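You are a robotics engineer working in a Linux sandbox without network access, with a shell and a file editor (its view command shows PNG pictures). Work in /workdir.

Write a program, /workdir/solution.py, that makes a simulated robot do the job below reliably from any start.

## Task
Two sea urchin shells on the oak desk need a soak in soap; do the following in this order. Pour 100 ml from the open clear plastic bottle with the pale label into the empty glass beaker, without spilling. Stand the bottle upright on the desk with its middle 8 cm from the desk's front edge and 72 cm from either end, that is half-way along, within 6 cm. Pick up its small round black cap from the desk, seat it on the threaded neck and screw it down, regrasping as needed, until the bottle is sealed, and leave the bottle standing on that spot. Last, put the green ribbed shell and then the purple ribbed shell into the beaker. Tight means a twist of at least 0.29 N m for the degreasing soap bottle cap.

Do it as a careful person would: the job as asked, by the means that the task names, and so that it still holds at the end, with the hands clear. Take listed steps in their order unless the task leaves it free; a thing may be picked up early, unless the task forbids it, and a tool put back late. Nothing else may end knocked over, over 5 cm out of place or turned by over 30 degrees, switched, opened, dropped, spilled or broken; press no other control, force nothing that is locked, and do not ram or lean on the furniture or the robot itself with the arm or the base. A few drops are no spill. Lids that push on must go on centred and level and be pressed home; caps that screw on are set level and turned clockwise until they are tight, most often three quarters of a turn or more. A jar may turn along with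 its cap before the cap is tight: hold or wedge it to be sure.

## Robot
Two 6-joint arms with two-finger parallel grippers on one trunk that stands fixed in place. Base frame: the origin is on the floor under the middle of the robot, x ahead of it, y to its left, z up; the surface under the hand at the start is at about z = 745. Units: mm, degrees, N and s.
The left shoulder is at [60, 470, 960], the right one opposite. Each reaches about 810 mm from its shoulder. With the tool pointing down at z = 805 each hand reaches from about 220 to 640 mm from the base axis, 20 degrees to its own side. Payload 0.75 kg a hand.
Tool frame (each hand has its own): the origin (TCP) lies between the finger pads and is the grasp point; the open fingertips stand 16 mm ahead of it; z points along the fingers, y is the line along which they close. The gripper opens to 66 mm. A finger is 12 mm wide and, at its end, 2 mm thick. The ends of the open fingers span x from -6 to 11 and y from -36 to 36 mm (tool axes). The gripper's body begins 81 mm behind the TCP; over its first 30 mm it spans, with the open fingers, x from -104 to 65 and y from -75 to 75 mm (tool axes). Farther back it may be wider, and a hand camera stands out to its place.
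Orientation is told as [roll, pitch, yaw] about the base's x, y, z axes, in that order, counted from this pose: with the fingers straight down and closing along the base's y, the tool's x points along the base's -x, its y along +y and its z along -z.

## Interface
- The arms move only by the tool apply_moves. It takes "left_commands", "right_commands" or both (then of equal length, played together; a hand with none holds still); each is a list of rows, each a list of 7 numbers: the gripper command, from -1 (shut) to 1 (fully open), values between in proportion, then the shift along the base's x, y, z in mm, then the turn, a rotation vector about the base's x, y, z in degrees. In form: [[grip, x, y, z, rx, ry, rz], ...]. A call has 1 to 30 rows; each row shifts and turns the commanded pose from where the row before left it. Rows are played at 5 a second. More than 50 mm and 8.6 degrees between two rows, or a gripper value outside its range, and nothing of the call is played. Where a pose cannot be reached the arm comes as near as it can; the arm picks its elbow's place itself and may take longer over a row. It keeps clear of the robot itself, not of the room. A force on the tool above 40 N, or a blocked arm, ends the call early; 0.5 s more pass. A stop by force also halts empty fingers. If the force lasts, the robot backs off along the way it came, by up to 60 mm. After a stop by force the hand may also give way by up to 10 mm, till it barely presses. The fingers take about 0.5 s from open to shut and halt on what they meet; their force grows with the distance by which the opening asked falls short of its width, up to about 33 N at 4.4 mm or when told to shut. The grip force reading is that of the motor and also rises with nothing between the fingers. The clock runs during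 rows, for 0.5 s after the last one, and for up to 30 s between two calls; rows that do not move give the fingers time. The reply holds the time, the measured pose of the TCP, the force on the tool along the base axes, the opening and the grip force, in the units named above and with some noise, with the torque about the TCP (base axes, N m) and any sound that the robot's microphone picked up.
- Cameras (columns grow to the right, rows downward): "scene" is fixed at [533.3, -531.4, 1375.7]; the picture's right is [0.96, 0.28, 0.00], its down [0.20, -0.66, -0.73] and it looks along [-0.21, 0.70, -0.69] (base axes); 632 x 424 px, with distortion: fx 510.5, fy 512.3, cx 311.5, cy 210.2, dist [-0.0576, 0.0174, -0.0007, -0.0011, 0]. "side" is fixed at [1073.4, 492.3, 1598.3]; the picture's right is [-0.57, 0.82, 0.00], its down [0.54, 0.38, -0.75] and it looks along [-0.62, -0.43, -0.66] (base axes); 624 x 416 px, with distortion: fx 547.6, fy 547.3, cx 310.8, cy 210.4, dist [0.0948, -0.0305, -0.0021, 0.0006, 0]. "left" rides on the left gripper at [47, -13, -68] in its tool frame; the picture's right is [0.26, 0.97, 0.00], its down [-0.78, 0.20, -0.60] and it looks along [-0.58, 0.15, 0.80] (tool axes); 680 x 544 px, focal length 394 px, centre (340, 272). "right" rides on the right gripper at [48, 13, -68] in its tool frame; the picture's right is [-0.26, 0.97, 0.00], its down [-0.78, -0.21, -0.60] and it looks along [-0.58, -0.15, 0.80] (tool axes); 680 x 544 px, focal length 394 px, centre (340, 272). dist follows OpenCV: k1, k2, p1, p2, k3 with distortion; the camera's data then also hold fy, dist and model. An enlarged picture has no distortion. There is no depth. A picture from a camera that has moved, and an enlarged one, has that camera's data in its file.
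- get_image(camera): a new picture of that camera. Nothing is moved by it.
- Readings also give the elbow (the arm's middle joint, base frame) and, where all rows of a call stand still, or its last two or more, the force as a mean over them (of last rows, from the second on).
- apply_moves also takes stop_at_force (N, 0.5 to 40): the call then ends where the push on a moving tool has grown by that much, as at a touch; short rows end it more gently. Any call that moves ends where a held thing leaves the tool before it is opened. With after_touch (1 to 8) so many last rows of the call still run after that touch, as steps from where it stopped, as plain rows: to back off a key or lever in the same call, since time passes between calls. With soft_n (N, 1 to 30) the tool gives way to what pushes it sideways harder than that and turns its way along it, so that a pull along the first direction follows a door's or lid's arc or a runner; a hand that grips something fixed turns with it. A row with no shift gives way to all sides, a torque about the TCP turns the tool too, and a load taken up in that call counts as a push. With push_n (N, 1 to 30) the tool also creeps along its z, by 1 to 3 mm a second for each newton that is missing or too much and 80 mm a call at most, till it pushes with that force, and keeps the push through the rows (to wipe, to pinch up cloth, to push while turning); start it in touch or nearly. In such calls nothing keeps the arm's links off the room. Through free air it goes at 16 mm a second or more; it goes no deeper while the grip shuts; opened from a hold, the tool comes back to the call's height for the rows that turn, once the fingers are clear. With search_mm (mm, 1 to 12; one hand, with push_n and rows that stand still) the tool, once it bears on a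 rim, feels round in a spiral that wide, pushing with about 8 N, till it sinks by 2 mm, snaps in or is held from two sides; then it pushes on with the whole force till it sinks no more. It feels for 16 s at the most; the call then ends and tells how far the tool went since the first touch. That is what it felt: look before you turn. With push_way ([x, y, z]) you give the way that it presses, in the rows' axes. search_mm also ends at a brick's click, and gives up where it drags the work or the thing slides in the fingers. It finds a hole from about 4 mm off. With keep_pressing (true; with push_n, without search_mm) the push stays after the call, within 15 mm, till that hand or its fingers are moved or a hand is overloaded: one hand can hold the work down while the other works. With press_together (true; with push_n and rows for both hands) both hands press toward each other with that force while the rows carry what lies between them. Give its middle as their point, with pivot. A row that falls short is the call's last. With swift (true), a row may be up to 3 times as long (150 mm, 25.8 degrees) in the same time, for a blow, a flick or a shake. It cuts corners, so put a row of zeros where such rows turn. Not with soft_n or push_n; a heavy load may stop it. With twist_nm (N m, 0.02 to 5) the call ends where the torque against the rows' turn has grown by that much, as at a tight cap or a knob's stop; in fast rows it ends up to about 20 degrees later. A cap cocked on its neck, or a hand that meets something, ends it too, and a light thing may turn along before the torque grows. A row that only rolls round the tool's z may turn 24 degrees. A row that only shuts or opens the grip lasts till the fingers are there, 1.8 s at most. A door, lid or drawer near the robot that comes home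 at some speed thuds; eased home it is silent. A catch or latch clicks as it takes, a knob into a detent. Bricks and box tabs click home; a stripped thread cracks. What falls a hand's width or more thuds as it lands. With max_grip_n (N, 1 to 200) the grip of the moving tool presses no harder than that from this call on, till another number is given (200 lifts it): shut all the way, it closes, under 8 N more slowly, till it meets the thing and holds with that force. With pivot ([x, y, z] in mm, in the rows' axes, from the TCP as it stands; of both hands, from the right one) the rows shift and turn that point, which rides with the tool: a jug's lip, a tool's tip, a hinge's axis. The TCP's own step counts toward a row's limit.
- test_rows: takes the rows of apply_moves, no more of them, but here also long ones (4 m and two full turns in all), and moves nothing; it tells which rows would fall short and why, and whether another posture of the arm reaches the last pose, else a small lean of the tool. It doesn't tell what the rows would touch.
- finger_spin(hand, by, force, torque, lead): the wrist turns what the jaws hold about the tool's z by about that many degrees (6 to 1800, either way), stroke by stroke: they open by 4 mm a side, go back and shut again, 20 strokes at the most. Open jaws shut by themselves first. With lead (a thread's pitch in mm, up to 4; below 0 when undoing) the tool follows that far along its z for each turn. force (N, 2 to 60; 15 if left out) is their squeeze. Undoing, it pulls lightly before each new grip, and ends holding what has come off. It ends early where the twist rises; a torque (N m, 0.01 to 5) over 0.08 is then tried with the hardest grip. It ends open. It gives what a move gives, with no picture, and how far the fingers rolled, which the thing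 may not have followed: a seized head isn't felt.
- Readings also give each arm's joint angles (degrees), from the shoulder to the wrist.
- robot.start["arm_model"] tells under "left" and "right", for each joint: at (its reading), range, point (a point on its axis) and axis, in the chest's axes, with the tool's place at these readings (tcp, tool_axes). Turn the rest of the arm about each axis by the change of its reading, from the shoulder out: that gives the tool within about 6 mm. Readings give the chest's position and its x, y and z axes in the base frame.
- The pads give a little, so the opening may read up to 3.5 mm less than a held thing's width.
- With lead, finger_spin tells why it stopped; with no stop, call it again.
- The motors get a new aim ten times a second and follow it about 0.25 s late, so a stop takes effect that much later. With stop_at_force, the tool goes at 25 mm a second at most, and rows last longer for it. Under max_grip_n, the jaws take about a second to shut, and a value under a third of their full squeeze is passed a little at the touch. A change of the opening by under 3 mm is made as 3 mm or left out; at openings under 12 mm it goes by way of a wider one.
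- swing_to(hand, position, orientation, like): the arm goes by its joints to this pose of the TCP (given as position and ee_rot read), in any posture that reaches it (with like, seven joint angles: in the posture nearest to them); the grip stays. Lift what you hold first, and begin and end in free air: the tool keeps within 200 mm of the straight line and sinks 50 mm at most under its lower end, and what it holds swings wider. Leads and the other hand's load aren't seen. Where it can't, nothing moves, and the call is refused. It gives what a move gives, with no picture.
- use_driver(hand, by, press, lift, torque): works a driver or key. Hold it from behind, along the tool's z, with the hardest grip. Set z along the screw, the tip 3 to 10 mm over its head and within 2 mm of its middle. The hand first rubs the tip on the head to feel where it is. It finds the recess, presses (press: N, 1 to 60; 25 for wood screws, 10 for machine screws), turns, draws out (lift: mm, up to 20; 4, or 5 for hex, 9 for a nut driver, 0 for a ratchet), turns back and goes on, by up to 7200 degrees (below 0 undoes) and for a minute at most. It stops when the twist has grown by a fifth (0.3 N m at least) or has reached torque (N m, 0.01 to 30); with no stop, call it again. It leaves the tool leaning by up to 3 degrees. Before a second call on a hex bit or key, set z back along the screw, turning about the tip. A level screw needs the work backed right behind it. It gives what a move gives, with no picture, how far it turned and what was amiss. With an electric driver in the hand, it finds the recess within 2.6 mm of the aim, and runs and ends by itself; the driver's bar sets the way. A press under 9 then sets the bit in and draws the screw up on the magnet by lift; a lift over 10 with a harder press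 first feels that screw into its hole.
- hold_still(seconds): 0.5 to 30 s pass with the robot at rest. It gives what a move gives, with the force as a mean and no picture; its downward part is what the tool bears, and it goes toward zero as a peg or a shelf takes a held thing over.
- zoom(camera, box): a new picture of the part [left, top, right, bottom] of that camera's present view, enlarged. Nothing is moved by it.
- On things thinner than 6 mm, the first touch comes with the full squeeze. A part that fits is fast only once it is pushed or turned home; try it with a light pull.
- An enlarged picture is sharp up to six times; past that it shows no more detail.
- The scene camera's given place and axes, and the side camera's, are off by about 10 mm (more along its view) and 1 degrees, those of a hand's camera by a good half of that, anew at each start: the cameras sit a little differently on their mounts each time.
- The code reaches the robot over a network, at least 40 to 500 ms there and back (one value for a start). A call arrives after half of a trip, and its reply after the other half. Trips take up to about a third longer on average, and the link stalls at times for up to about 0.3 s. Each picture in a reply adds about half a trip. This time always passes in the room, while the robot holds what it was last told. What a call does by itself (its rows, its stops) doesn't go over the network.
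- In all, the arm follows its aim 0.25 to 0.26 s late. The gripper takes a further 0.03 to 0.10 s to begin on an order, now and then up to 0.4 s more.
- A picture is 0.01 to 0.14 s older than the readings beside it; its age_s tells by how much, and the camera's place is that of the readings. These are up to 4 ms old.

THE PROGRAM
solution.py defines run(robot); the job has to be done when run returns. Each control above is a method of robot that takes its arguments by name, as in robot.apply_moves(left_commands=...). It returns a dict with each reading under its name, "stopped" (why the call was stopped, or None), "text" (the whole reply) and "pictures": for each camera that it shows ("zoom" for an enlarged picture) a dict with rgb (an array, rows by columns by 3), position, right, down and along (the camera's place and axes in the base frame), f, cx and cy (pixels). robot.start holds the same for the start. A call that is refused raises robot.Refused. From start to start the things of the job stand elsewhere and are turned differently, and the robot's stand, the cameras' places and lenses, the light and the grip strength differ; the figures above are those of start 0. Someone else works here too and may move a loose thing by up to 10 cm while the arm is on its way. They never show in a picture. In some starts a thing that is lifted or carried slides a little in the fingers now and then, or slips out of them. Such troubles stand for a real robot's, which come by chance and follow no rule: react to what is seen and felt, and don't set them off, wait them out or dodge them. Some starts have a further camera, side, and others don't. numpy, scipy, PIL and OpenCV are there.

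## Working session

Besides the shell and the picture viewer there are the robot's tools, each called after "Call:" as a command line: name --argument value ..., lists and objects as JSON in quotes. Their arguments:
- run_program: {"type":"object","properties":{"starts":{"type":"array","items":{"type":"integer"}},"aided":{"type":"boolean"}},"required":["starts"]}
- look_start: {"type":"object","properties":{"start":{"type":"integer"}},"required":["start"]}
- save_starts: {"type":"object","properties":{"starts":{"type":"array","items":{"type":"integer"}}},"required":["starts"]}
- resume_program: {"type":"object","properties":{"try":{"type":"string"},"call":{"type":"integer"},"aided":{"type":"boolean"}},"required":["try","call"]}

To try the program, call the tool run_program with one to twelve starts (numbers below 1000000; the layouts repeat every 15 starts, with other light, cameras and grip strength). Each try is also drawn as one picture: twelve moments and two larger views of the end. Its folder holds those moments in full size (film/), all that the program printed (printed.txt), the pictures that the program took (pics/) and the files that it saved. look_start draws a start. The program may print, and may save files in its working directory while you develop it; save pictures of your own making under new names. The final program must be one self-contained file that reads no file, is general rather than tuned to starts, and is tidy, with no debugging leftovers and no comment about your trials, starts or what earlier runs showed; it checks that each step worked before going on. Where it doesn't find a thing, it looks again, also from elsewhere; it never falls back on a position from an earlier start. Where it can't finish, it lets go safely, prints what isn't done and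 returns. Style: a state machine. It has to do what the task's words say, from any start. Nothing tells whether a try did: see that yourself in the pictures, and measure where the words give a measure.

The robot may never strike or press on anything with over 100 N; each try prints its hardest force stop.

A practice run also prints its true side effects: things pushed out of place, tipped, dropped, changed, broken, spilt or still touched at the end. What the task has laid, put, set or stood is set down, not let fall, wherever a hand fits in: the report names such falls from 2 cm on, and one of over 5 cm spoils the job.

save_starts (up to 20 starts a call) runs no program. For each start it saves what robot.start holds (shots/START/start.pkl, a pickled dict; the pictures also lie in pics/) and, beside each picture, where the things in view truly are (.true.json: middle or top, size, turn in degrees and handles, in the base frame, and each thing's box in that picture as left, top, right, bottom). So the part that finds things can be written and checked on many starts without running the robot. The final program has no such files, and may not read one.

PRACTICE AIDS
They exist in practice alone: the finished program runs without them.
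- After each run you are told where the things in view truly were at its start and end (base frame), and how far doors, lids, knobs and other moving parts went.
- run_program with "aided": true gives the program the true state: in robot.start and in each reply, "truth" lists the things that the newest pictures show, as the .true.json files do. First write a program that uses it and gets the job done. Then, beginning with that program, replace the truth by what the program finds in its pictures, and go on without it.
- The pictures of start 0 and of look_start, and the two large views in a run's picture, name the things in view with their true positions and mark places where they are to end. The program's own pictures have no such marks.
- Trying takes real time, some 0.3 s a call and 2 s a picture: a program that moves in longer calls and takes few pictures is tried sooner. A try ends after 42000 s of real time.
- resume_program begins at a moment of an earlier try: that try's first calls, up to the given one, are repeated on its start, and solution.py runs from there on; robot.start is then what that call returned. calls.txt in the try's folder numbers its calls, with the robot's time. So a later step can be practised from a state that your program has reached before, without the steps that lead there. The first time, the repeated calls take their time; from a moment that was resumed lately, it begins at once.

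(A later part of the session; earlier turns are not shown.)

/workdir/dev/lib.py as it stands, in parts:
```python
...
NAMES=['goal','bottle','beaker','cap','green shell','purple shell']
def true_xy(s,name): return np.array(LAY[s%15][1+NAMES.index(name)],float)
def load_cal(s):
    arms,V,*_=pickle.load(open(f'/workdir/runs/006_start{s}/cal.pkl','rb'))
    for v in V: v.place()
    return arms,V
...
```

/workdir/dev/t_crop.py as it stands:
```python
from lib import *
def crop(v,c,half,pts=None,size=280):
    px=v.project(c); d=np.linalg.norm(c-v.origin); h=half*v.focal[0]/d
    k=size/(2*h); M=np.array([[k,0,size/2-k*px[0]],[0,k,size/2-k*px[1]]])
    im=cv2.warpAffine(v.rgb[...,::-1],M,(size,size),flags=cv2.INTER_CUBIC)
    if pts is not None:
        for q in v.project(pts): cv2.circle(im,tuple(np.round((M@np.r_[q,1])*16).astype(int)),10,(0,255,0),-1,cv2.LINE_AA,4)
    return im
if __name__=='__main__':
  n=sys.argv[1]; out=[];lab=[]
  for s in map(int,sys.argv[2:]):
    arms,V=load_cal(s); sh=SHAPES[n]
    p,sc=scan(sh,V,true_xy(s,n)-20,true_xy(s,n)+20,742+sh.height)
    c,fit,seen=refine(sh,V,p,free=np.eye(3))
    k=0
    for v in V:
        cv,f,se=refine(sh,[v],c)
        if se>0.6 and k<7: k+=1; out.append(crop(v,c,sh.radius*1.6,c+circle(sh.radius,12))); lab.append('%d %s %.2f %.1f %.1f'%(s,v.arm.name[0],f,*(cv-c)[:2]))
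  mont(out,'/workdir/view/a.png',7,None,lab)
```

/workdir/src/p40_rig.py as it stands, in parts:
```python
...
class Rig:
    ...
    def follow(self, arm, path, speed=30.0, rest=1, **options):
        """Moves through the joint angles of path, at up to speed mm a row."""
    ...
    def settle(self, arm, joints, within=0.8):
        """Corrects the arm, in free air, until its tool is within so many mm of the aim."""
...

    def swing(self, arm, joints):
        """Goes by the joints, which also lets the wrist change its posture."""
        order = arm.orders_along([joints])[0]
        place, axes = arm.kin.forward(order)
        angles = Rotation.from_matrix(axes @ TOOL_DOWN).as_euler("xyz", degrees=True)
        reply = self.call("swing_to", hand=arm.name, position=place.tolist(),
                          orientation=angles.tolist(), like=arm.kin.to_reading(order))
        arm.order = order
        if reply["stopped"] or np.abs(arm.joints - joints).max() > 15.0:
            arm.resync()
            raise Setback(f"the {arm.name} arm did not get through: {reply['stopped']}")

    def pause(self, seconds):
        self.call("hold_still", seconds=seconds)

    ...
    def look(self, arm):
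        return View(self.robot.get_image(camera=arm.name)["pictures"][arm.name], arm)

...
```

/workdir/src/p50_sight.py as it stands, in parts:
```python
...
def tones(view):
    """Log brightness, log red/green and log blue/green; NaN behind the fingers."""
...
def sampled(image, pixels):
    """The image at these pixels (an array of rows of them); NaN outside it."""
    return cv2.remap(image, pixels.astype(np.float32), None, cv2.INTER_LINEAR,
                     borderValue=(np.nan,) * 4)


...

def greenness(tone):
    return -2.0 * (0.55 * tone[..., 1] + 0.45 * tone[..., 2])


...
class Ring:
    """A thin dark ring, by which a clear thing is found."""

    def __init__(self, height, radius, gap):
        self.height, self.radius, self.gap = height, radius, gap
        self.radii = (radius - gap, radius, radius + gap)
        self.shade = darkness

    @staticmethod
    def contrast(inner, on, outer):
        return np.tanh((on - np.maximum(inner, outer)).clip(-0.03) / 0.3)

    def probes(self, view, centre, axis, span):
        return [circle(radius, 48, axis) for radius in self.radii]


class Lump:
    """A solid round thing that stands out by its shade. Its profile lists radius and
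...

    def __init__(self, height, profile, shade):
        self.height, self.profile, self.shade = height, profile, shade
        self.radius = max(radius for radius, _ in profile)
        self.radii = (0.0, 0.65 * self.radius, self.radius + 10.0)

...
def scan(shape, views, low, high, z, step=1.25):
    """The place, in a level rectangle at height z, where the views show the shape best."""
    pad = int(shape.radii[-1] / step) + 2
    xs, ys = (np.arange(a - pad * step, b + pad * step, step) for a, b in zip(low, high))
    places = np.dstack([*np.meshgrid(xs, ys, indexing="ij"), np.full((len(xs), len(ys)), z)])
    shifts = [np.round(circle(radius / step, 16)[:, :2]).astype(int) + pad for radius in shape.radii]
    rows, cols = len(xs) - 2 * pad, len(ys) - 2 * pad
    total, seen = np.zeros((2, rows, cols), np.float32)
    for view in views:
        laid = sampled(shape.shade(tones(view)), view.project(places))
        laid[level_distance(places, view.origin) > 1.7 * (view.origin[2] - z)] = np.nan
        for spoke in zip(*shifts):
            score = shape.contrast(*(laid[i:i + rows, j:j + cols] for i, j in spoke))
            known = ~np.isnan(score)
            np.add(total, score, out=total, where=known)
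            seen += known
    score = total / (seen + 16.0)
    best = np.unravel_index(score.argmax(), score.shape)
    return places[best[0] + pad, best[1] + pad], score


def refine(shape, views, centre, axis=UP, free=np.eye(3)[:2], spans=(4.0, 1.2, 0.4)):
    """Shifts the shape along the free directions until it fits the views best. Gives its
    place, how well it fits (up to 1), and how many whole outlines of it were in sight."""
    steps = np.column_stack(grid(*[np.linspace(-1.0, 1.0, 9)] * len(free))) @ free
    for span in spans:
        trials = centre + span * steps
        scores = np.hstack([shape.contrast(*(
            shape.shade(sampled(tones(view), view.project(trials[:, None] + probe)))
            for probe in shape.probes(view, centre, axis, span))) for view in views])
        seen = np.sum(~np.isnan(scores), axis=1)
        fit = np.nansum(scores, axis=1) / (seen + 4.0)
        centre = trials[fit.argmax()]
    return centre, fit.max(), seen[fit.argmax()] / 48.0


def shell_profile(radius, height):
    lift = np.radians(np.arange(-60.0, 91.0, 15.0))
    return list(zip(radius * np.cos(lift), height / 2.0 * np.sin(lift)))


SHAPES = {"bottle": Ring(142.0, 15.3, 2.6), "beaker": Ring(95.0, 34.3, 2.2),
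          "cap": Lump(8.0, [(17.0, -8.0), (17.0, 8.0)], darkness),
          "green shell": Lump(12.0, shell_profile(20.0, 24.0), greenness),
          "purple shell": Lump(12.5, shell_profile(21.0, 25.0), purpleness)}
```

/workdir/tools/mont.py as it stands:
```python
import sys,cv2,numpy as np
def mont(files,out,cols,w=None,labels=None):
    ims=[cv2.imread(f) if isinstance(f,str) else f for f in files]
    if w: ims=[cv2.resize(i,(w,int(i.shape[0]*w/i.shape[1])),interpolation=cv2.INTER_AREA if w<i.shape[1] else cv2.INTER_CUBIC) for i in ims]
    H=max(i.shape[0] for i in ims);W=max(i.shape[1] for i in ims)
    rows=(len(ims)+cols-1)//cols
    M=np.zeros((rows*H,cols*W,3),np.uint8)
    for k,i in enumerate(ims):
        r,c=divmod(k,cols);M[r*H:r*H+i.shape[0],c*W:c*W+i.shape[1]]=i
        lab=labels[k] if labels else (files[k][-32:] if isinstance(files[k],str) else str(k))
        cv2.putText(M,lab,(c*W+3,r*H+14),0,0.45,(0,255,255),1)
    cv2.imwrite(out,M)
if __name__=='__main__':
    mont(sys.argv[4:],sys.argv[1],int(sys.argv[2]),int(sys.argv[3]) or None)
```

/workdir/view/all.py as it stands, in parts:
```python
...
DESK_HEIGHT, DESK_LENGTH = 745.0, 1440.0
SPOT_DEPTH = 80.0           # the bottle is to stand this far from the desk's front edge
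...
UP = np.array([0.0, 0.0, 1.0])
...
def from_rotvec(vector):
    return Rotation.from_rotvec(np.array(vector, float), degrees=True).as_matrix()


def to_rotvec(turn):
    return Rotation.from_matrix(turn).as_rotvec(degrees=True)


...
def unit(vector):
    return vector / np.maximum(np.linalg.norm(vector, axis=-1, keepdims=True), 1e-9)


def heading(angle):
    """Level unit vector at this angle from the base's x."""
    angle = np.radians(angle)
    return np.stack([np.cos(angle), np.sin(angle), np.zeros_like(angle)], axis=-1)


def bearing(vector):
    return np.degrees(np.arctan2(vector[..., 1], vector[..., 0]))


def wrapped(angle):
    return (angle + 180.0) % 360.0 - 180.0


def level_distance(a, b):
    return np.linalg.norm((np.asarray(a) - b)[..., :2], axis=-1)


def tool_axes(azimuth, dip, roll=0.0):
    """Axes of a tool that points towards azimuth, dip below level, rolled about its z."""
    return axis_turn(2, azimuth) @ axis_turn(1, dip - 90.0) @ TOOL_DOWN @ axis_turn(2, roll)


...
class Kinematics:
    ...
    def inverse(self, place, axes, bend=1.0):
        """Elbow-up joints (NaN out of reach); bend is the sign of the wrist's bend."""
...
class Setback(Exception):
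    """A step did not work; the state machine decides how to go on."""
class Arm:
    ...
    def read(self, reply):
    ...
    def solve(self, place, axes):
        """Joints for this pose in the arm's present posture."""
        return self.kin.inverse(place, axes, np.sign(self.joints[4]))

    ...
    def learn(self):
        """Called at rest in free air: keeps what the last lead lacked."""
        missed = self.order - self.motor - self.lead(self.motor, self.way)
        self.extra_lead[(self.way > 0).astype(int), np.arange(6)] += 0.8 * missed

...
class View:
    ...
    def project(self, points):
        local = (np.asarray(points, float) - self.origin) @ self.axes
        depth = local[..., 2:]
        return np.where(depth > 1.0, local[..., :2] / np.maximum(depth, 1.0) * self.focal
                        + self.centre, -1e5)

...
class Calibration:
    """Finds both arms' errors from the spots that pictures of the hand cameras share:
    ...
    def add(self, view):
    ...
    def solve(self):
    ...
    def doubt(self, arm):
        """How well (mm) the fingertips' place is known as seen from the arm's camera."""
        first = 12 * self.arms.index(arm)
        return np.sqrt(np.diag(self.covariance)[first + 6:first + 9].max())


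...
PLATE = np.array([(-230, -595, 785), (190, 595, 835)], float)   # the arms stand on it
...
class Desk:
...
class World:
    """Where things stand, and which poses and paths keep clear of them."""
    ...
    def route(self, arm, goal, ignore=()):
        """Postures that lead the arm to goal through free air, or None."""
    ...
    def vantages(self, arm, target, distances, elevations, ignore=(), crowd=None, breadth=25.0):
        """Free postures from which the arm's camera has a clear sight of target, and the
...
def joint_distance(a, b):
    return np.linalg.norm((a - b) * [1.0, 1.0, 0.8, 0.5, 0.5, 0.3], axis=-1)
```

View /workdir/view/a.png

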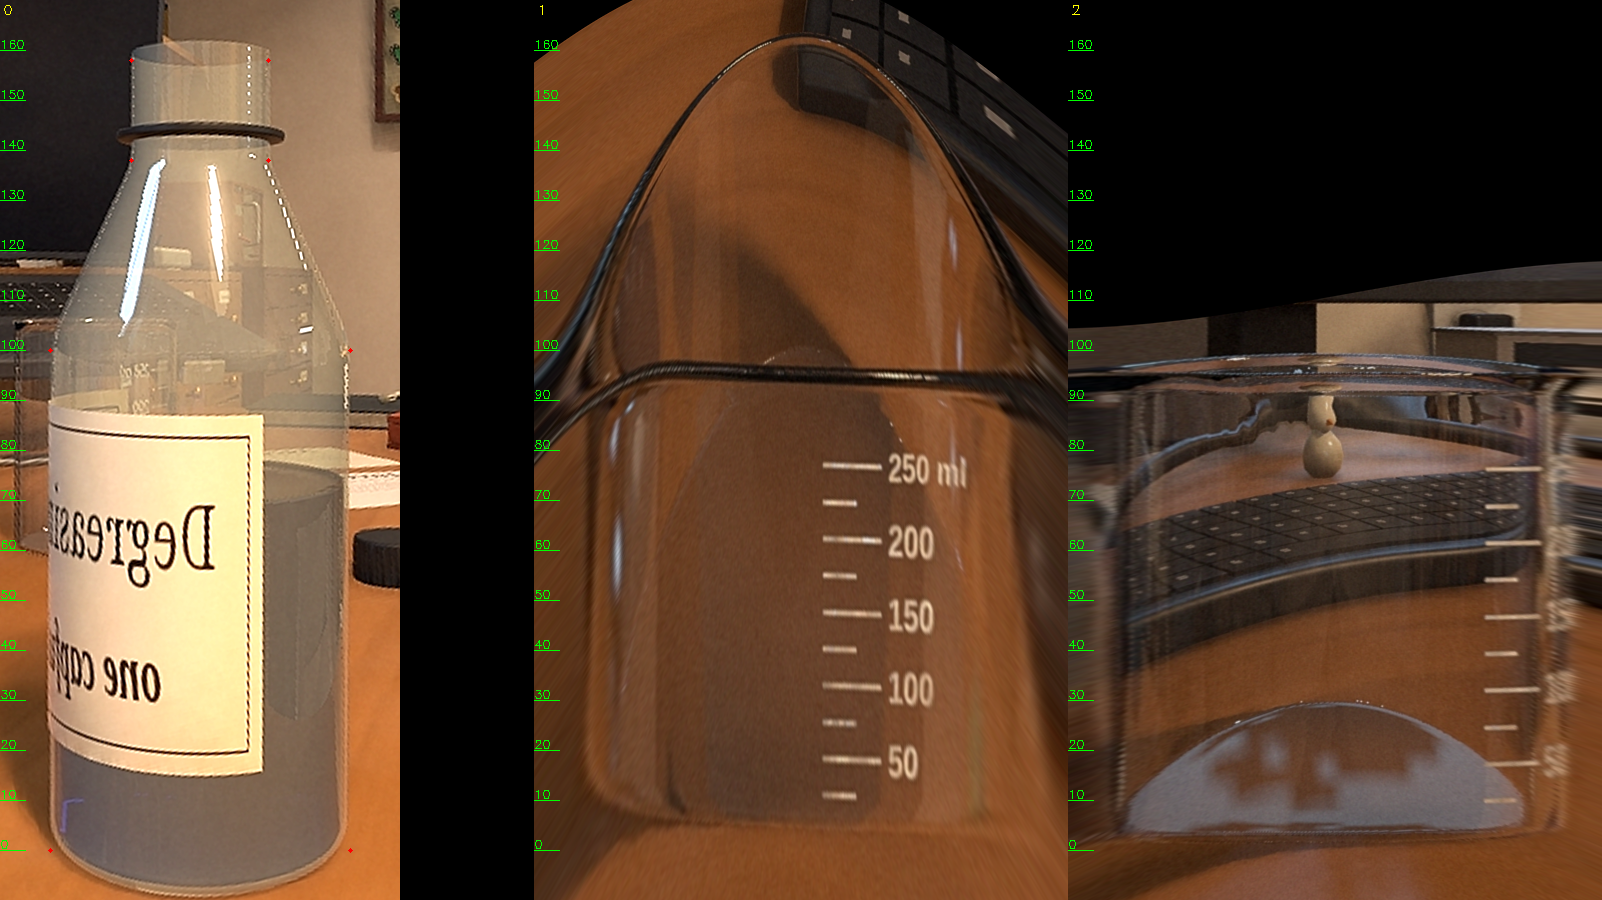

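```bash
cd /workdir/dev; python - <<'E'
p='/workdir/src/p50_sight.py'; s=open(p).read()
s=s.replace('''    total, seen = np.zeros((2, rows, cols), np.float32)
''','''    total, seen = np.zeros((2, 16, rows, cols), np.float32)
''')
s=s.replace('''        for spoke in zip(*shifts):
''','''        for k, spoke in enumerate(zip(*shifts)):
''')
s=s.replace('''            np.add(total, score, out=total, where=known)
            seen += known
    score = total / (seen + 16.0)
''','''            np.add(total[k], score, out=total[k], where=known)
            seen[k] += known
    spokes = np.sort(total / (seen + 1.0), axis=0)
    score = spokes.mean(axis=0) + shape.all_round * spokes[:4].mean(axis=0)
''')
s=s.replace('''    """A thin dark ring, by which a clear thing is found."""

    def __init__(self, height, radius, gap):
        self.height, self.radius, self.gap = height, radius, gap
''','''    """A thin dark ring, by which a clear thing is found."""

    all_round = 0.3         # the extra weight of its faintest quarter

    def __init__(self, height, radius, gap, least_fit):
        self.height, self.radius, self.least_fit = height, radius, least_fit
''')
s=s.replace('''    def __init__(self, height, profile, shade):
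        self.height, self.profile, self.shade = height, profile, shade
''','''    all_round = 2.0

    def __init__(self, height, profile, shade, least_fit):
        self.height, self.profile, self.shade, self.least_fit = height, profile, shade, least_fit
''')
i=s.index('SHAPES = ')
s=s[:i]+'''SHAPES = {"purple shell": Lump(12.0, shell_profile(21.0, 25.0), purpleness, 0.2),
          "green shell": Lump(11.5, shell_profile(20.0, 24.0), greenness, 0.12),
          "cap": Lump(8.0, [(17.0, -8.0), (17.0, 8.0)], darkness, 0.25),
          "bottle": Ring(142.0, 15.3, 2.6, 0.2),
          "beaker": Ring(94.3, 34.8, 2.2, 0.1)}


def warmth_at(view, places):
    """How much like oak these places look; NaN where the robot's plate hides them."""
    warmth = cv2.GaussianBlur(tones(view)[..., 1] - tones(view)[..., 2], (0, 0), 1.0)
    laid = sampled(warmth, view.project(places))
    drop = view.origin[2] - places[..., 2]
    over = view.origin + (places - view.origin) * ((view.origin[2] - PLATE[1, 2]) / drop)[..., None]
    hidden = ((np.minimum(over[..., 0], places[..., 0]) < PLATE[1, 0] + 15.0)
              & (np.abs(over[..., 1]) < PLATE[1, 1] + 15.0))
    laid[hidden | (level_distance(places, view.origin) > 3.0 * drop)] = np.nan
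    return laid


def seen_mean(values):
    """Mean over the views that show a value; near 0 where few do."""
    return np.nansum(values, axis=0) / (np.sum(~np.isnan(values), axis=0) + 0.5)


def front_edge(views, things, z):
    """The strongest straight border of oak in front of the things: a point on it, and
    the direction into the desk."""
    xs, ys = np.arange(0.0, 1100.0, 5.0), np.arange(-800.0, 900.0, 5.0)
    places = np.dstack([*np.meshgrid(xs, ys, indexing="ij"), np.full((len(xs), len(ys)), z)])
    slopes = seen_mean([np.tanh(np.array(np.gradient(warmth_at(v, places))) / 0.08) for v in views])
    steep = np.hypot(*slopes) > 0.1
    lines = []
    for inward in heading(np.arange(-75.0, 75.0, 0.5)):
        nearest = things[np.argmin(things @ inward)]
        bins = np.round((nearest - places[steep]) @ inward / 5.0).astype(int)
        votes = np.bincount(bins.clip(0, 70), slopes[:, steep].T @ inward[:2], 71)
        best = 1 + votes[1:-1].argmax()
        lines.append((votes[best], nearest - 5.0 * best * inward, inward))
    _, point, inward = max(lines, key=lambda line: line[0])
    return np.r_[point[:2], z], inward


def edge_middle(views, point, inward):
    """The middle of the desk's front edge, and whether an end of it was clearly seen."""
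    stations = point + np.arange(-1600.0, 1600.0, 5.0)[:, None] * np.cross(UP, inward)
    places = stations + np.array([-42.0, -32.0, 10.0, 18.0])[:, None, None] * inward
    warmth = np.array([warmth_at(view, places) for view in views])
    step = warmth[:, 2:].min(axis=1) - warmth[:, :2].max(axis=1)
    edge = seen_mean(np.clip(step / 0.15 - 1.0, -1.0, 1.0))
    fit = np.convolve(edge, np.ones(int(DESK_LENGTH / 5.0) + 1), "same")
    likely = np.flatnonzero(fit > fit.max() - 2.0)
    return stations[int(np.mean(likely))], np.ptp(likely) * 5.0 < 60.0
'''
open(p,'w').write(s)
p='/workdir/src/p40_rig.py'; s=open(p).read()
i=s.index('    def swing(');j=s.index('    def pause(')
s=s[:i]+s[j:]
open(p,'w').write(s)
E
cat > ../src/p70_crew.py <<'E'


# ---------------------------------------------------------------------------
# Moving among the things, and keeping track of them
# ---------------------------------------------------------------------------

# The left hand's survey poses (x, y, z, azimuth, dip); the right hand's are their mirror.
SURVEY = [(330, 300, 1090, -30, 105), (330, 120, 1080, 20, 100), (450, 180, 1000, 100, 95),
          (350, 420, 1100, 45, 80), (300, 200, 1000, 0, 60), (330, 30, 980, -30, 80),
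          (380, 260, 990, -85, 55), (400, 100, 1040, -90, 95), (470, 170, 1000, -170, 90),
          (420, 250, 980, -20, 100)]
WORK_AREA = np.array([(215.0, -460.0), (760.0, 500.0)])


class Crew(Rig):
    """Both arms with their knowledge of the desk."""

    def __init__(self, robot):
        super().__init__(robot)
        self.world = World(self.arms)
        self.calibration = Calibration(self.arms)

    def go(self, arm, joints, ignore=(), within=None):
        """Takes the arm to this posture through free air."""
        path = self.world.route(arm, joints, ignore)
        if path is None:
            raise Setback(f"the {arm.name} arm has no free way")
        self.follow(arm, path, rest=3)
        if within:
            self.settle(arm, joints, within)

    def park(self, arm):
        if joint_distance(arm.joints, arm.home) > 5.0:
            self.go(arm, arm.home)

    def line(self, arm, place, axes=None):
        """The postures on the straight way from the tool's present pose to this one."""
        start, start_axes = arm.pose
        turn = np.zeros(3) if axes is None else to_rotvec(axes @ start_axes.T)
        count = int(max(np.linalg.norm(place - start), 2.0 * np.linalg.norm(turn)) / 6.0) + 2
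        share = np.linspace(0.0, 1.0, count)[1:, None]
        return arm.solve(start + share * (place - start), from_rotvec(share * turn) @ start_axes)

    def glide(self, arm, place, axes=None, speed=12.0, **options):
        return self.follow(arm, self.line(arm, place, axes), speed, **options)

    def look_at(self, arm, target, distances, elevations, ignore=(), unlike=(), azimuth=None):
        """A picture of target from a near vantage, away from those of the views in unlike."""
        joints, eyes = self.world.vantages(arm, target, distances, elevations, ignore)
        cost = joint_distance(joints, arm.joints) + 0.3 * np.linalg.norm(eyes - target, axis=1)
        for view in unlike:
            cost += 300.0 * (unit(eyes - target) @ unit(view.origin - target) - 0.6).clip(0.0)
        if azimuth is not None:
            cost += 1.5 * np.abs(wrapped(bearing(target - eyes) - azimuth))
        for choice in joints[np.argsort(cost)[:4]]:
            path = self.world.route(arm, choice)
            if path is not None:
                self.follow(arm, path, rest=4)
                arm.learn()
                return self.look(arm)
        return None

    def nearest_first(self, place):
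        return sorted(self.arms, key=lambda arm: level_distance(arm.kin.shoulder, place))

    def calibrate(self):
        for arm in self.arms:
            self.park(arm)
        for arm in self.arms:
            for x, y, z, azimuth, dip in SURVEY:
                joints = arm.kin.inverse(np.array([x, arm.side * y, z], float),
                                         tool_axes(arm.side * azimuth, dip))
                self.follow(arm, [joints], speed=35.0, rest=4)
                arm.learn()
                self.calibration.add(self.look(arm))
            self.follow(arm, [arm.home], speed=35.0)
        self.calibration.solve()

    def spot(self, name, views, low=WORK_AREA[0], high=WORK_AREA[1], rising=False):
        """Notes the thing's place if the views show it; with rising, also its height."""
        shape = SHAPES[name]
        foot_z = self.world.places[name][2] if name in self.world.places else self.world.top
        rough = scan(shape, views, low, high, foot_z + shape.height)[0]
        centre, fit, seen = refine(shape, views, rough, free=np.eye(3)[:3 if rising else 2])
        log("spot", name, len(views), centre, round(fit, 2), round(seen, 1))
        if fit < shape.least_fit or seen < 0.7:
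            return False
        self.world.places[name] = centre - shape.height * UP
        return True

    def find_things(self):
        """Looks for all things in the survey's pictures."""
        places = self.world.places
        for name in SHAPES:
            if self.spot(name, self.calibration.views, rising=True):
                self.world.top = np.median([foot[2] for foot in places.values()])

    def find_desk(self):
        """Finds the front edge, then looks along it until an end of it is clear."""
        things = np.array(list(self.world.places.values()))
        views = list(self.calibration.views)
        point, inward = front_edge(views, things, self.world.top)
        self.world.desk = Desk(point + SPOT_DEPTH * inward, inward)
        along = np.cross(UP, inward)
        point = point + along * ((things.mean(axis=0) - point) @ along)
        for out in (700.0, -700.0, 850.0, -850.0, 600.0, -600.0, 950.0, -950.0):
            target = point + out * along
            arm = self.nearest_first(target)[0]
            view = self.look_at(arm, target, (350, 450, 550, 650, 750), (30, 40, 50, 65))
            if view:
                views.append(view)
                self.park(arm)
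            middle, sure = edge_middle(views, point, inward)
            log("desk", out, view and view.origin, middle + SPOT_DEPTH * inward, sure)
            if sure and out < 0.0:
                self.world.desk.spot = middle + SPOT_DEPTH * inward
                return views
        raise Setback("the ends of the desk were not found")
E
cat > lib.py.new <<'E'
E
rm lib.py.new
cat >> lib.py <<'E'
_LOG=[None]
def log(*a):
    if _LOG[0] is None: _LOG[0]=open('out.txt','w') if not os.getcwd().endswith('dev') else sys.stdout
    print(*a,file=_LOG[0],flush=True)
E
cat > ../solution.py <<'E'
import sys; sys.path.insert(0,'/workdir/dev')
from lib import *
def run(robot):
    c=Crew(robot)
    c.calibrate(); log('doubt',[c.calibration.doubt(a) for a in c.arms],c.calibration.agreement)
    c.find_things()
    try: views=c.find_desk()
    except Setback as e: log(e); views=c.calibration.views
    for v in views: v.tones=None
    key=np.r_[robot.start['left_position'],robot.start['right_position']]
    pickle.dump((key,c.arms,c.world,views,c.calibration.pairs,c.calibration.covariance),open('log.pkl','wb'))
E
cat > t_find.py <<'E'
from lib import *
import time
for s in map(int,sys.argv[1:]):
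    arms,V=load_cal(s); t=time.time()
    c=Crew.__new__(Crew); c.arms=arms; c.world=World(arms); c.calibration=Calibration(arms); c.calibration.views=V
    c.find_things()
    print(s,[np.round(p[:2]-true_xy(s,n)) for n,p in c.world.places.items()],c.world.top)
    p,i=front_edge(V,np.array(list(c.world.places.values())),c.world.top)
    m,sure=edge_middle(V,p,i); print('   desk',bearing(i),(m+80*i)[:2]-true_xy(s,'goal'),sure,time.time()-t)
E
python t_find.py 0 1 2 3 4 5 | grep -v spot & python t_find.py 6 7 8 9 10 11 | grep -v spot > /tmp/o; wait; cat /tmp/o
```

```text
0 [array([ 1., -1.]), array([ 1., -1.]), array([ 1., -0.]), array([ 2., -0.]), array([ 0., -1.])] 743.9
   desk -45.0 [-5.4  -0.28] True 7.019423961639404
1 [array([-6.,  2.]), array([-6.,  3.]), array([-7.,  1.]), array([-6.,  1.]), array([-6.,  1.])] 744.75
   desk 0.5 [-11.34   1.21] True 6.779358863830566
2 [array([-8., -5.]), array([-10.,  -3.]), array([-5., -3.]), array([-6., -3.]), array([-4., -2.])] 740.3
   desk -45.0 [140.23 156.02] False 6.574357509613037
3 [array([-2.,  0.]), array([-2.,  1.]), array([ 394., -412.]), array([-2., -0.]), array([-2., -1.])] 744.2
   desk 0.5 [ -7.97 -10.18] True 6.659418821334839
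4 [array([-9.,  1.]), array([-10.,   1.]), array([-10.,   2.]), array([-10.,   1.]), array([-8.,  1.])] 744.1499999999999
   desk 0.0 [-15.5 -43.4] False 6.424656391143799
5 [array([-9., -0.]), array([-9.,  0.]), array([-9., -0.]), array([-10.,  -0.]), array([-9., -2.])] 745.0
   desk 0.0 [-16.55 -56.35] False 6.476116895675659
6 [array([-5., -4.]), array([-6., -4.]), array([-4., -2.]), array([-4., -3.]), array([-2., -3.])] 743.0
   desk -45.0 [-14.19   1.8 ] True 6.752852916717529
7 [array([-3., -0.]), array([-2., -0.]), array([-1., -0.]), array([-2., -0.]), array([-0., -3.])] 744.7
   desk 0.0 [-6.05 -0.5 ] True 6.8454670906066895
8 [array([3., 2.]), array([1., 2.]), array([2., 2.]), array([1., 2.]), array([4., 1.])] 747.4
   desk 0.0 [-2.7 -3.4] True 6.761187314987183
9 [array([-1., -6.]), array([-1., -5.]), array([ 4., -7.]), array([ 0., -8.])] 745.4250000000001
   desk -0.5 [-2.32 -2.15] True 6.682197093963623
10 [array([ 4., -2.]), array([ 3., -2.]), array([ 4., -1.]), array([2., 0.]), array([ 3., -3.])] 747.4
   desk -0.5 [  0.27 254.19] False 6.498455762863159
11 [array([-3., -2.]), array([-2., -2.]), array([ 0., -4.]), array([-1., -3.]), array([ 0., -3.])] 744.8000000000001
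   desk -45.5 [-7.28 -2.64] True 6.50596809387207
```

```bash
cd /workdir/dev; python t_crop.py cap 3 9 7
```

```text
(no output)
```

View /workdir/view/a.png

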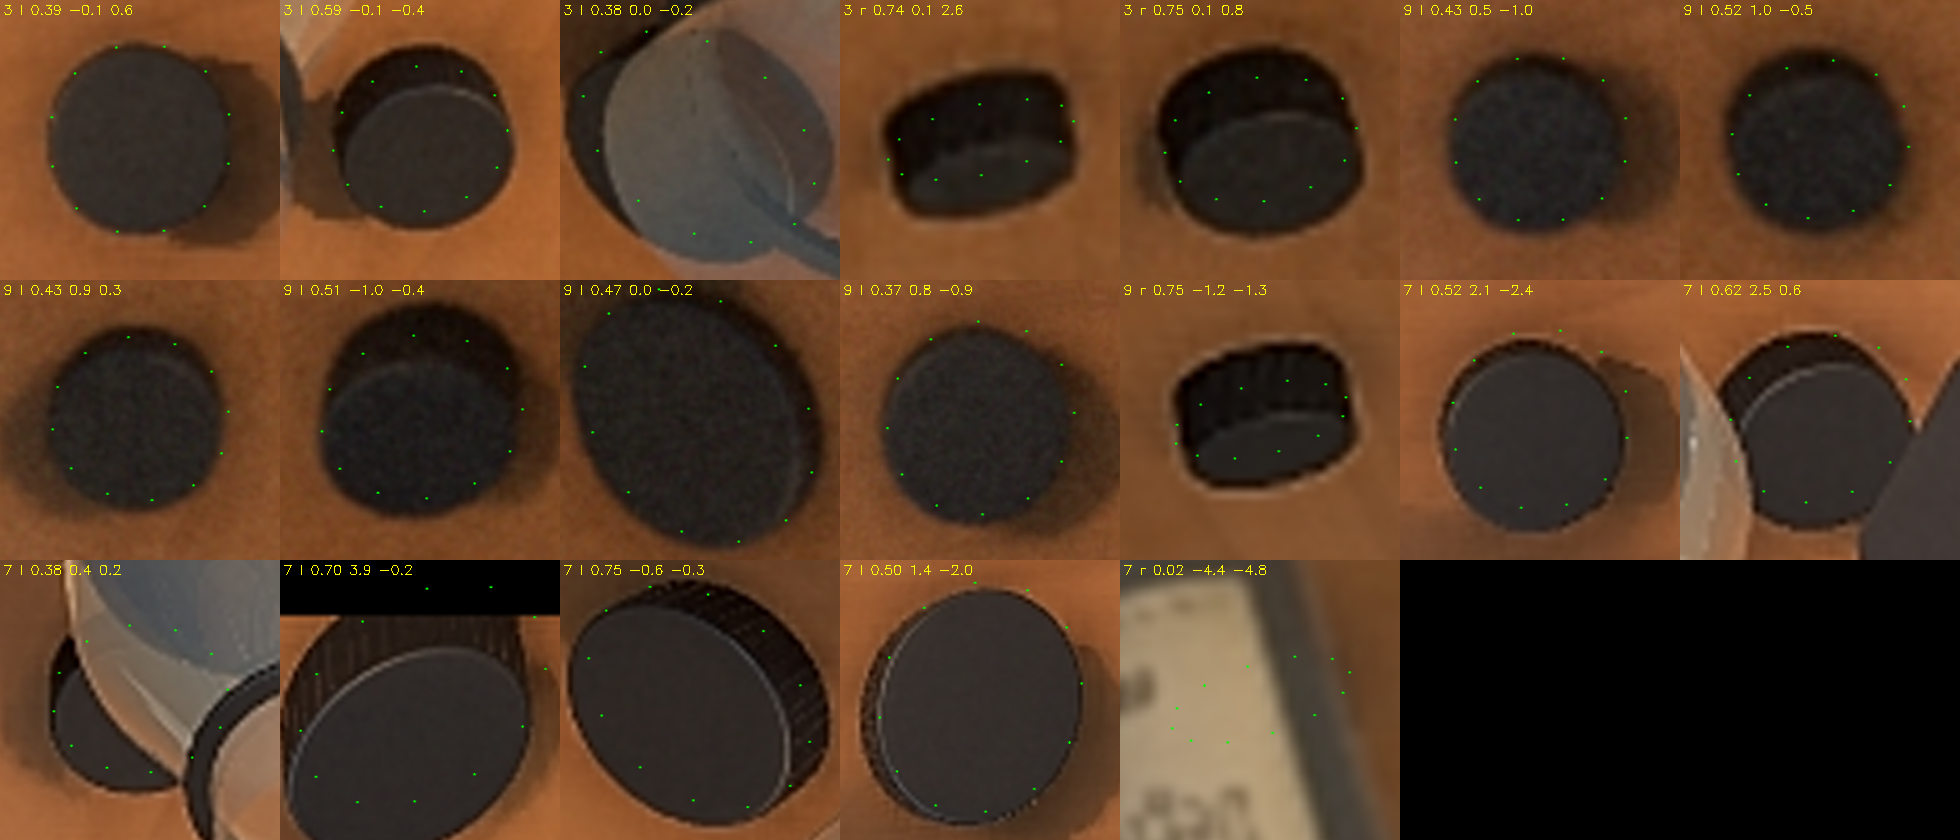

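```bash
cd /workdir/dev; python - <<'E'
p='/workdir/src/p50_sight.py'; s=open(p).read()
s=s.replace('''def greenness''','''def blackness(tone):
    return 0.7 * (tone[..., 2] - tone[..., 1] - tone[..., 0])


def greenness''')
s=s.replace('(17.0, 8.0)], darkness, 0.25)','(17.0, 8.0)], blackness, 0.3)')
open(p,'w').write(s)
E
cat > t_edge.py <<'E'
from lib import *
rows=[]
for s in map(int,sys.argv[1:]):
    arms,V=load_cal(s)
    sh=SHAPES['cap']; p,sc=scan(sh,V,*WORK_AREA,744+8); i,j=np.unravel_index(sc.argmax(),sc.shape); b=sc.max(); sc[max(i-25,0):i+25,max(j-25,0):j+25]=0
    print(s,p[:2]-true_xy(s,'cap'),b,sc.max(),refine(sh,V,p)[1])
    point,inward=front_edge(V,np.array([np.r_[true_xy(s,n),745] for n in NAMES[1:]]),744)
    al=np.cross(UP,inward); point=point+al*((np.r_[true_xy(s,'goal'),745]-point)@al)
    stations = point + np.arange(-1200.0, 1200.0, 2.0)[:, None] * al
    P=stations+np.arange(60,-80,-2.)[:,None,None]*inward
    W=np.array([warmth_at(v,P) for v in V])
    im=np.nanmean([np.where(np.isnan(w)[...,None],np.nan,sampled(v.rgb.astype(np.float32),v.project(P))) for v,w in zip(V,W)],axis=0)[...,::-1]
    step=W[:,[25,21]].min(axis=1)-W[:,[46,51]].max(axis=1)
    edge=seen_mean(np.clip(step / 0.15 - 1.0, -1.0, 1.0))
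    g=np.zeros((50,1200,3))
    for k,e in enumerate(edge): g[int(25-e*23),k]=255
    g[25,::4]=120; g[:,[240,960]]=(0,0,255)
    rows.append(np.nan_to_num(np.vstack([im,g])).clip(0,255).astype(np.uint8))
mont(rows,'/workdir/view/a.png',1)
E
python t_edge.py 2 3 4 5 9 10 0 11
```

```text
2 [-9.75 -5.  ] 2.4881883 1.2206101 0.4702008593213427
3 [0.   1.25] 1.8936555 1.4520767 0.5816240341733255
4 [-12.5    6.25] 2.1180646 1.1460168 0.5432121070655617
5 [-7.5  2.5] 2.4399743 1.2354282 0.5200509488103218
9 [ 6.25 -3.75] 2.4473128 0.98566335 0.5174769413935674
10 [3.75 2.5 ] 2.1347811 1.5611727 0.5839137880820927
0 [0.25 0.  ] 2.474967 1.3935287 0.6070254637149168
11 [ 5.   -4.25] 2.4477162 1.6713135 0.5690813530815972
```

View /workdir/view/a.png

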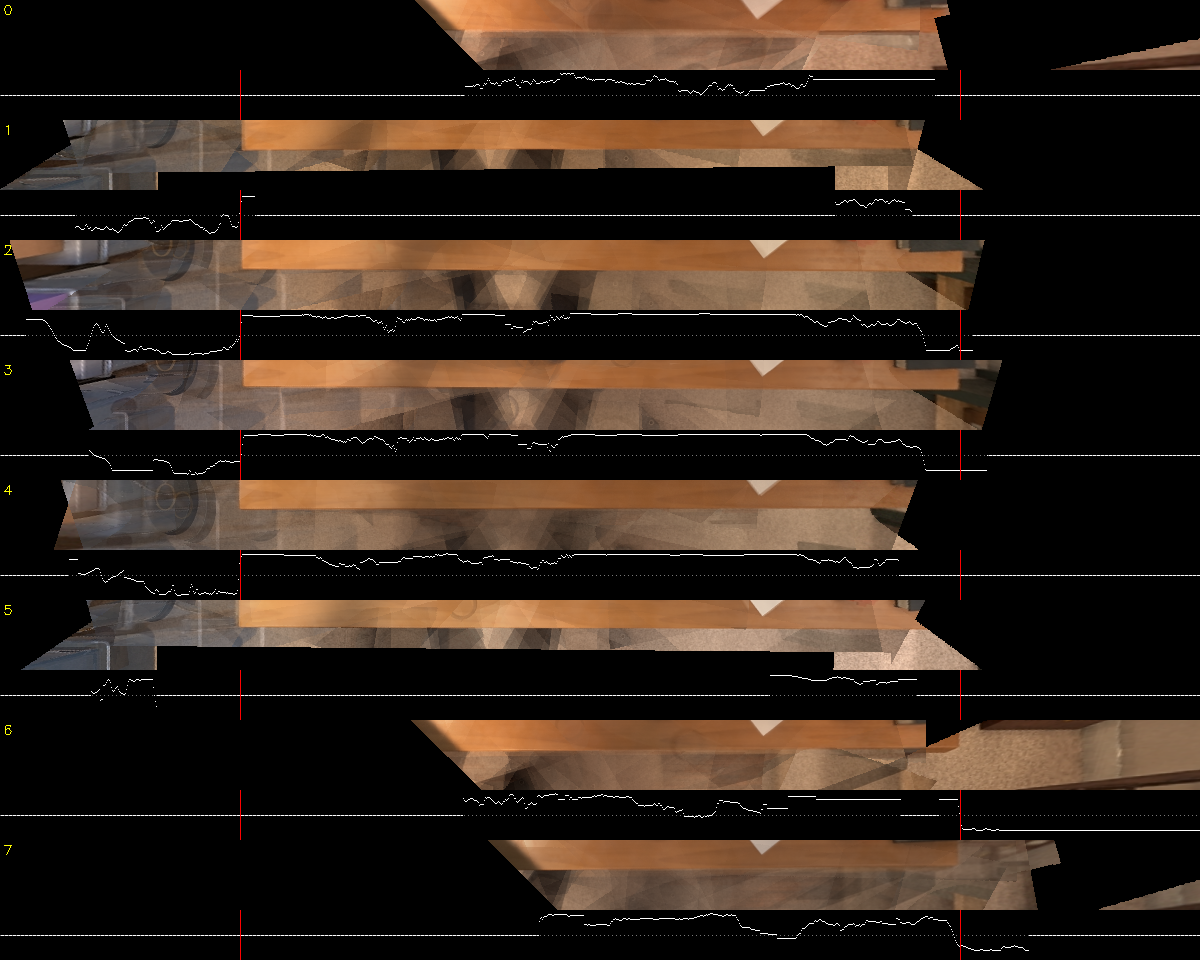

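```bash
cd /workdir/dev; python - <<'E'
p='/workdir/src/p50_sight.py'; s=open(p).read()
i=s.index('def edge_middle')
s=s[:i]+'''def edge_middle(views, point, inward):
    """The middle of the desk's front edge, and whether an end of it was clearly seen.
    The given point of the edge has oak on both sides of it."""
    along = np.arange(-1600.0, 1600.0, 5.0)
    stations = point + along[:, None] * np.cross(UP, inward)
    places = stations + np.array([10.0, 18.0, 26.0])[:, None, None] * inward
    warmth = np.array([warmth_at(view, places).mean(axis=0) for view in views])
    for arm in {view.arm for view in views}:
        own = np.array([view.arm is arm for view in views])
        warmth[own] -= np.nanmedian(warmth[own][:, np.abs(along) < 400.0])
    oak = seen_mean(np.clip(2.0 + warmth / 0.14, -1.0, 1.0))
    fit = np.convolve(oak, np.ones(int(DESK_LENGTH / 5.0) + 1), "same")
    likely = np.flatnonzero(fit > fit.max() - 2.0)
    return stations[int(np.mean(likely))], np.ptp(likely) * 5.0 < 60.0
'''
s=s.replace('''    all_round = 0.3         # the extra weight of its faintest quarter
''','''    all_round = 0.3                 # the extra weight of its faintest quarter
    spans = (4.0, 1.2, 0.4)         # how far each round of the fit searches
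''').replace('''    all_round = 2.0
''','''    all_round = 2.0
    spans = (10.0, 3.5, 1.2, 0.4)
''').replace(', spans=(4.0, 1.2, 0.4)):','):').replace('for span in spans:','for span in shape.spans:')
s=s.replace('''"""The place, in a level rectangle at height z, where the views show the shape best."""''','''"""The few places, in a level rectangle at height z, where the views show the shape
    best, each with its score."""''')
i=s.index('    best = np.unravel_index(score.argmax()');j=s.index('def refine')
s=s[:i]+'''    peaks = (score == ndimage.maximum_filter(score, 25)) & (score > 0.65 * score.max())
    found = zip(places[pad:-pad, pad:-pad][peaks], score[peaks])
    return sorted(found, key=lambda peak: -peak[1])[:3]


'''+s[j:]
open(p,'w').write(s)
p='/workdir/src/p70_crew.py'; s=open(p).read()
i=s.index('        rough = scan(');j=s.index('    def find_things')
s=s[:i]+'''        best, found = 0.0, None
        for rough, score in scan(shape, views, low, high, foot_z + shape.height):
            centre, fit, seen = refine(shape, views, rough, free=np.eye(3)[:3 if rising else 2])
            log("spot", name, len(views), centre, "%.2f %.2f %.1f" % (score, fit, seen))
            if fit > shape.least_fit and seen > 0.7 and score * fit > best:
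                best, found = score * fit, centre - shape.height * UP
        if found is not None:
            self.world.places[name] = found
        return found is not None

'''+s[j:]
open(p,'w').write(s)
E
sed -i 's/p,i=front_edge(\(.*\))$/p,i=front_edge(\1); al=np.cross(UP,i); p=p+al*((np.mean(list(c.world.places.values()),axis=0)-p)@al)/' t_find.py
python t_find.py 0 1 2 3 4 5 >/tmp/o1 & python t_find.py 6 7 8 9 10 11 > /tmp/o; wait; cat /tmp/o1 /tmp/o | grep -v -e shell -e 'spot bo' -e 'spot be'; cat /tmp/o1 /tmp/o | grep -c -e shell -e 'spot bo' -e 'spot be'
```

```text
spot cap 20 [567.6  169.33 752.  ] 2.47 0.61 9.9
0 [array([ 1., -1.]), array([ 1., -1.]), array([ 2., -1.]), array([ 2., -0.]), array([ 0., -1.])] 743.95
   desk -45.0 [-24.35 -19.55] False 6.893189907073975
spot cap 20 [372.68 321.32 752.58] 2.43 0.60 7.4
1 [array([-6.,  2.]), array([-6.,  3.]), array([-7.,  1.]), array([-6.,  1.]), array([-6.,  1.])] 745.35
   desk 0.5 [-11.44   9.6 ] True 6.906144857406616
spot cap 20 [561.15 166.72 747.17] 2.48 0.61 9.3
2 [array([-8., -5.]), array([-10.,  -3.]), array([-5., -3.]), array([-6., -3.]), array([-4., -2.])] 740.3
   desk -45.0 [117.91 133.62] False 6.632852792739868
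spot cap 20 [327.1  319.93 753.15] 1.89 0.59 6.3
spot cap 20 [724.12 -92.03 756.77] 1.51 0.37 7.9
3 [array([-2.,  0.]), array([-2.,  1.]), array([-3., -0.]), array([-3., -0.]), array([-2., -1.])] 744.2
   desk 0.5 [-6.99  5.71] True 7.058196783065796
spot cap 20 [369.52 271.82 751.67] 2.12 0.54 7.6
4 [array([-10.,   1.]), array([-10.,   1.]), array([-10.,   2.]), array([-10.,   1.]), array([-8.,  1.])] 743.825
   desk 0.0 [-15.48   4.14] True 6.648556470870972
spot cap 20 [370.57 269.6  752.27] 2.44 0.52 7.7
5 [array([-9., -0.]), array([-9., -0.]), array([-9., -0.]), array([-10.,  -0.]), array([-9., -2.])] 744.9749999999999
   desk 0.0 [-16.55   3.94] True 6.753488779067993
spot cap 20 [562.12  97.12 750.81] 2.42 0.60 8.4
6 [array([-5., -4.]), array([-6., -4.]), array([-4., -2.]), array([-4., -3.]), array([-2., -3.])] 742.9499999999999
   desk -45.0 [-19.84  -3.7 ] True 6.992222309112549
spot cap 20 [378.95 319.35 753.  ] 1.63 0.45 7.4
7 [array([-3., -0.]), array([-2., -0.]), array([-1., -1.]), array([-2., -0.]), array([-0., -3.])] 744.85
   desk 0.0 [-6.05  5.74] True 7.044082164764404
spot cap 20 [382.2  271.43 754.8 ] 2.29 0.58 7.0
8 [array([2., 2.]), array([1., 1.]), array([2., 1.]), array([1., 2.]), array([4., 1.])] 747.5
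   desk 0.0 [-2.8   8.94] True 6.761350154876709
spot cap 20 [433.75 262.6  753.29] 2.45 0.52 8.0
9 [array([-1., -6.]), array([-1., -5.]), array([ 4., -7.]), array([ 0., -8.])] 745.21875
   desk -0.5 [-2.16 -2.01] True 7.344798564910889
spot cap 20 [334.05 319.1  754.42] 2.19 0.60 5.2
spot cap 20 [728.9  -95.4  762.02] 1.50 0.32 6.8
10 [array([ 4., -2.]), array([ 3., -2.]), array([ 4., -1.]), array([2., 0.]), array([ 3., -3.])] 747.4250000000001
   desk -0.5 [-1.88  2.16] True 7.129101514816284
spot cap 20 [460.3  -10.47 752.4 ] 2.46 0.57 9.3
spot cap 20 [739.9  247.47 757.65] 1.71 0.20 5.8
11 [array([-3., -2.]), array([-2., -2.]), array([ 0., -3.]), array([-1., -3.]), array([ 0., -3.])] 744.85
   desk -45.0 [-11.93  -1.56] True 7.066693305969238
50
```

```bash
cd /workdir/dev; python t_find.py 9; python t_crop.py beaker 9 8
```

```text
spot purple shell 20 [545.3  -26.02 757.15] 1.71 0.38 10.6
spot green shell 20 [470.2   -5.28 756.52] 1.34 0.24 10.4
spot cap 20 [433.75 262.6  753.29] 2.45 0.52 8.0
spot bottle 20 [496.5   98.6  889.25] 0.34 0.29 8.0
spot beaker 20 [641.55 -79.25 842.42] 0.03 0.00 6.2
spot beaker 20 [ 676.55 -114.2   837.62] 0.03 -0.01 6.0
spot beaker 20 [ 641.   -104.85  838.52] 0.03 -0.00 6.1
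9 [array([-1., -6.]), array([-1., -5.]), array([ 4., -7.]), array([ 0., -8.])] 745.21875
   desk -0.5 [-2.16 -2.01] True 7.570581674575806Traceback (most recent call last):
  File "/workdir/dev/t_crop.py", line 13, in <module>
    p,sc=scan(sh,V,true_xy(s,n)-20,true_xy(s,n)+20,742+sh.height)
    ^^^^
ValueError: not enough values to unpack (expected 2, got 1)
```

View /workdir/view/a.png

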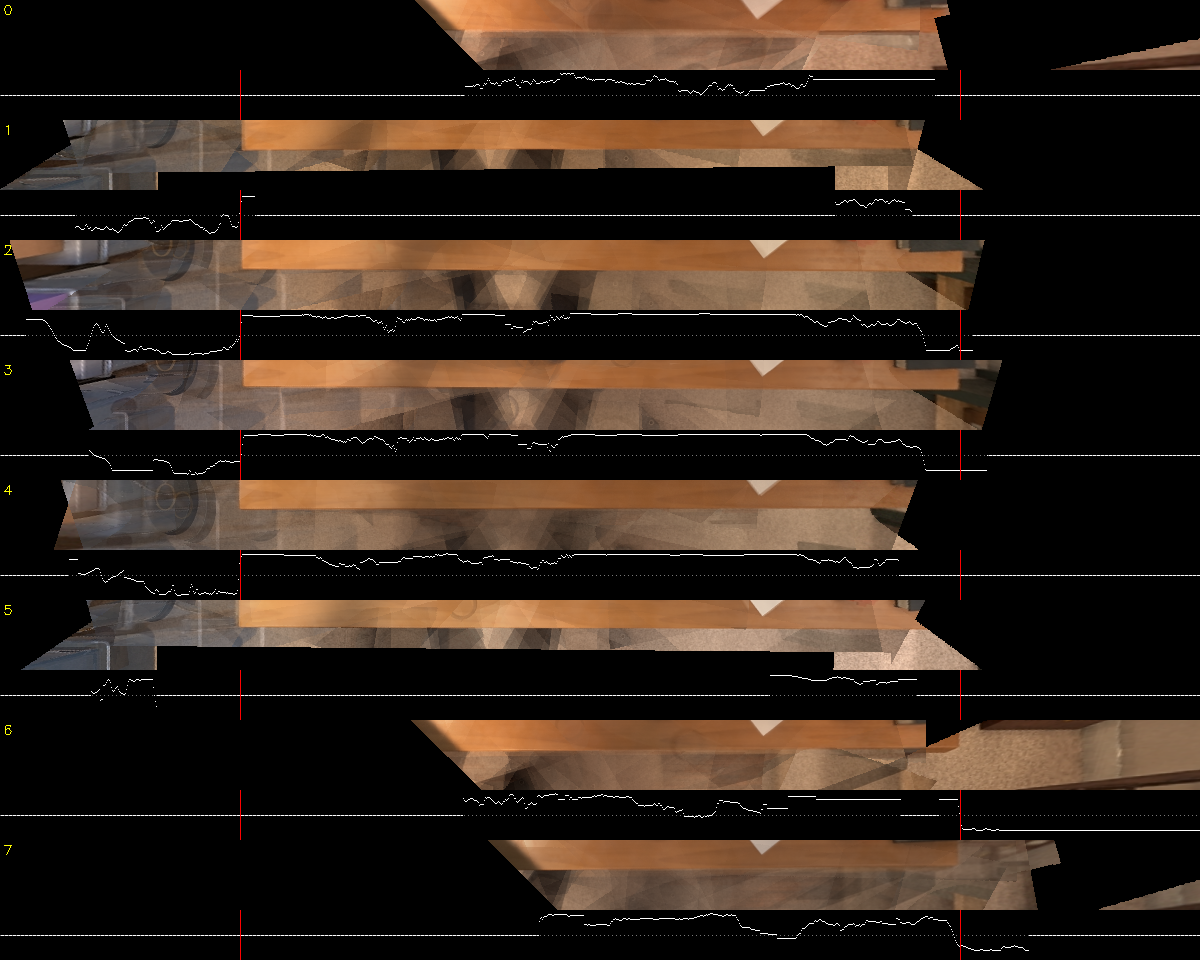

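```bash
cd /workdir/dev; sed -i 's/p,sc=scan(sh,V,true_xy(s,n)-20,true_xy(s,n)+20,742+sh.height)/p,sc=scan(sh,V,true_xy(s,n)-20,true_xy(s,n)+20,745+sh.height)[0]/' t_crop.py; python t_crop.py beaker 9 8
```

```text
(no output)
```

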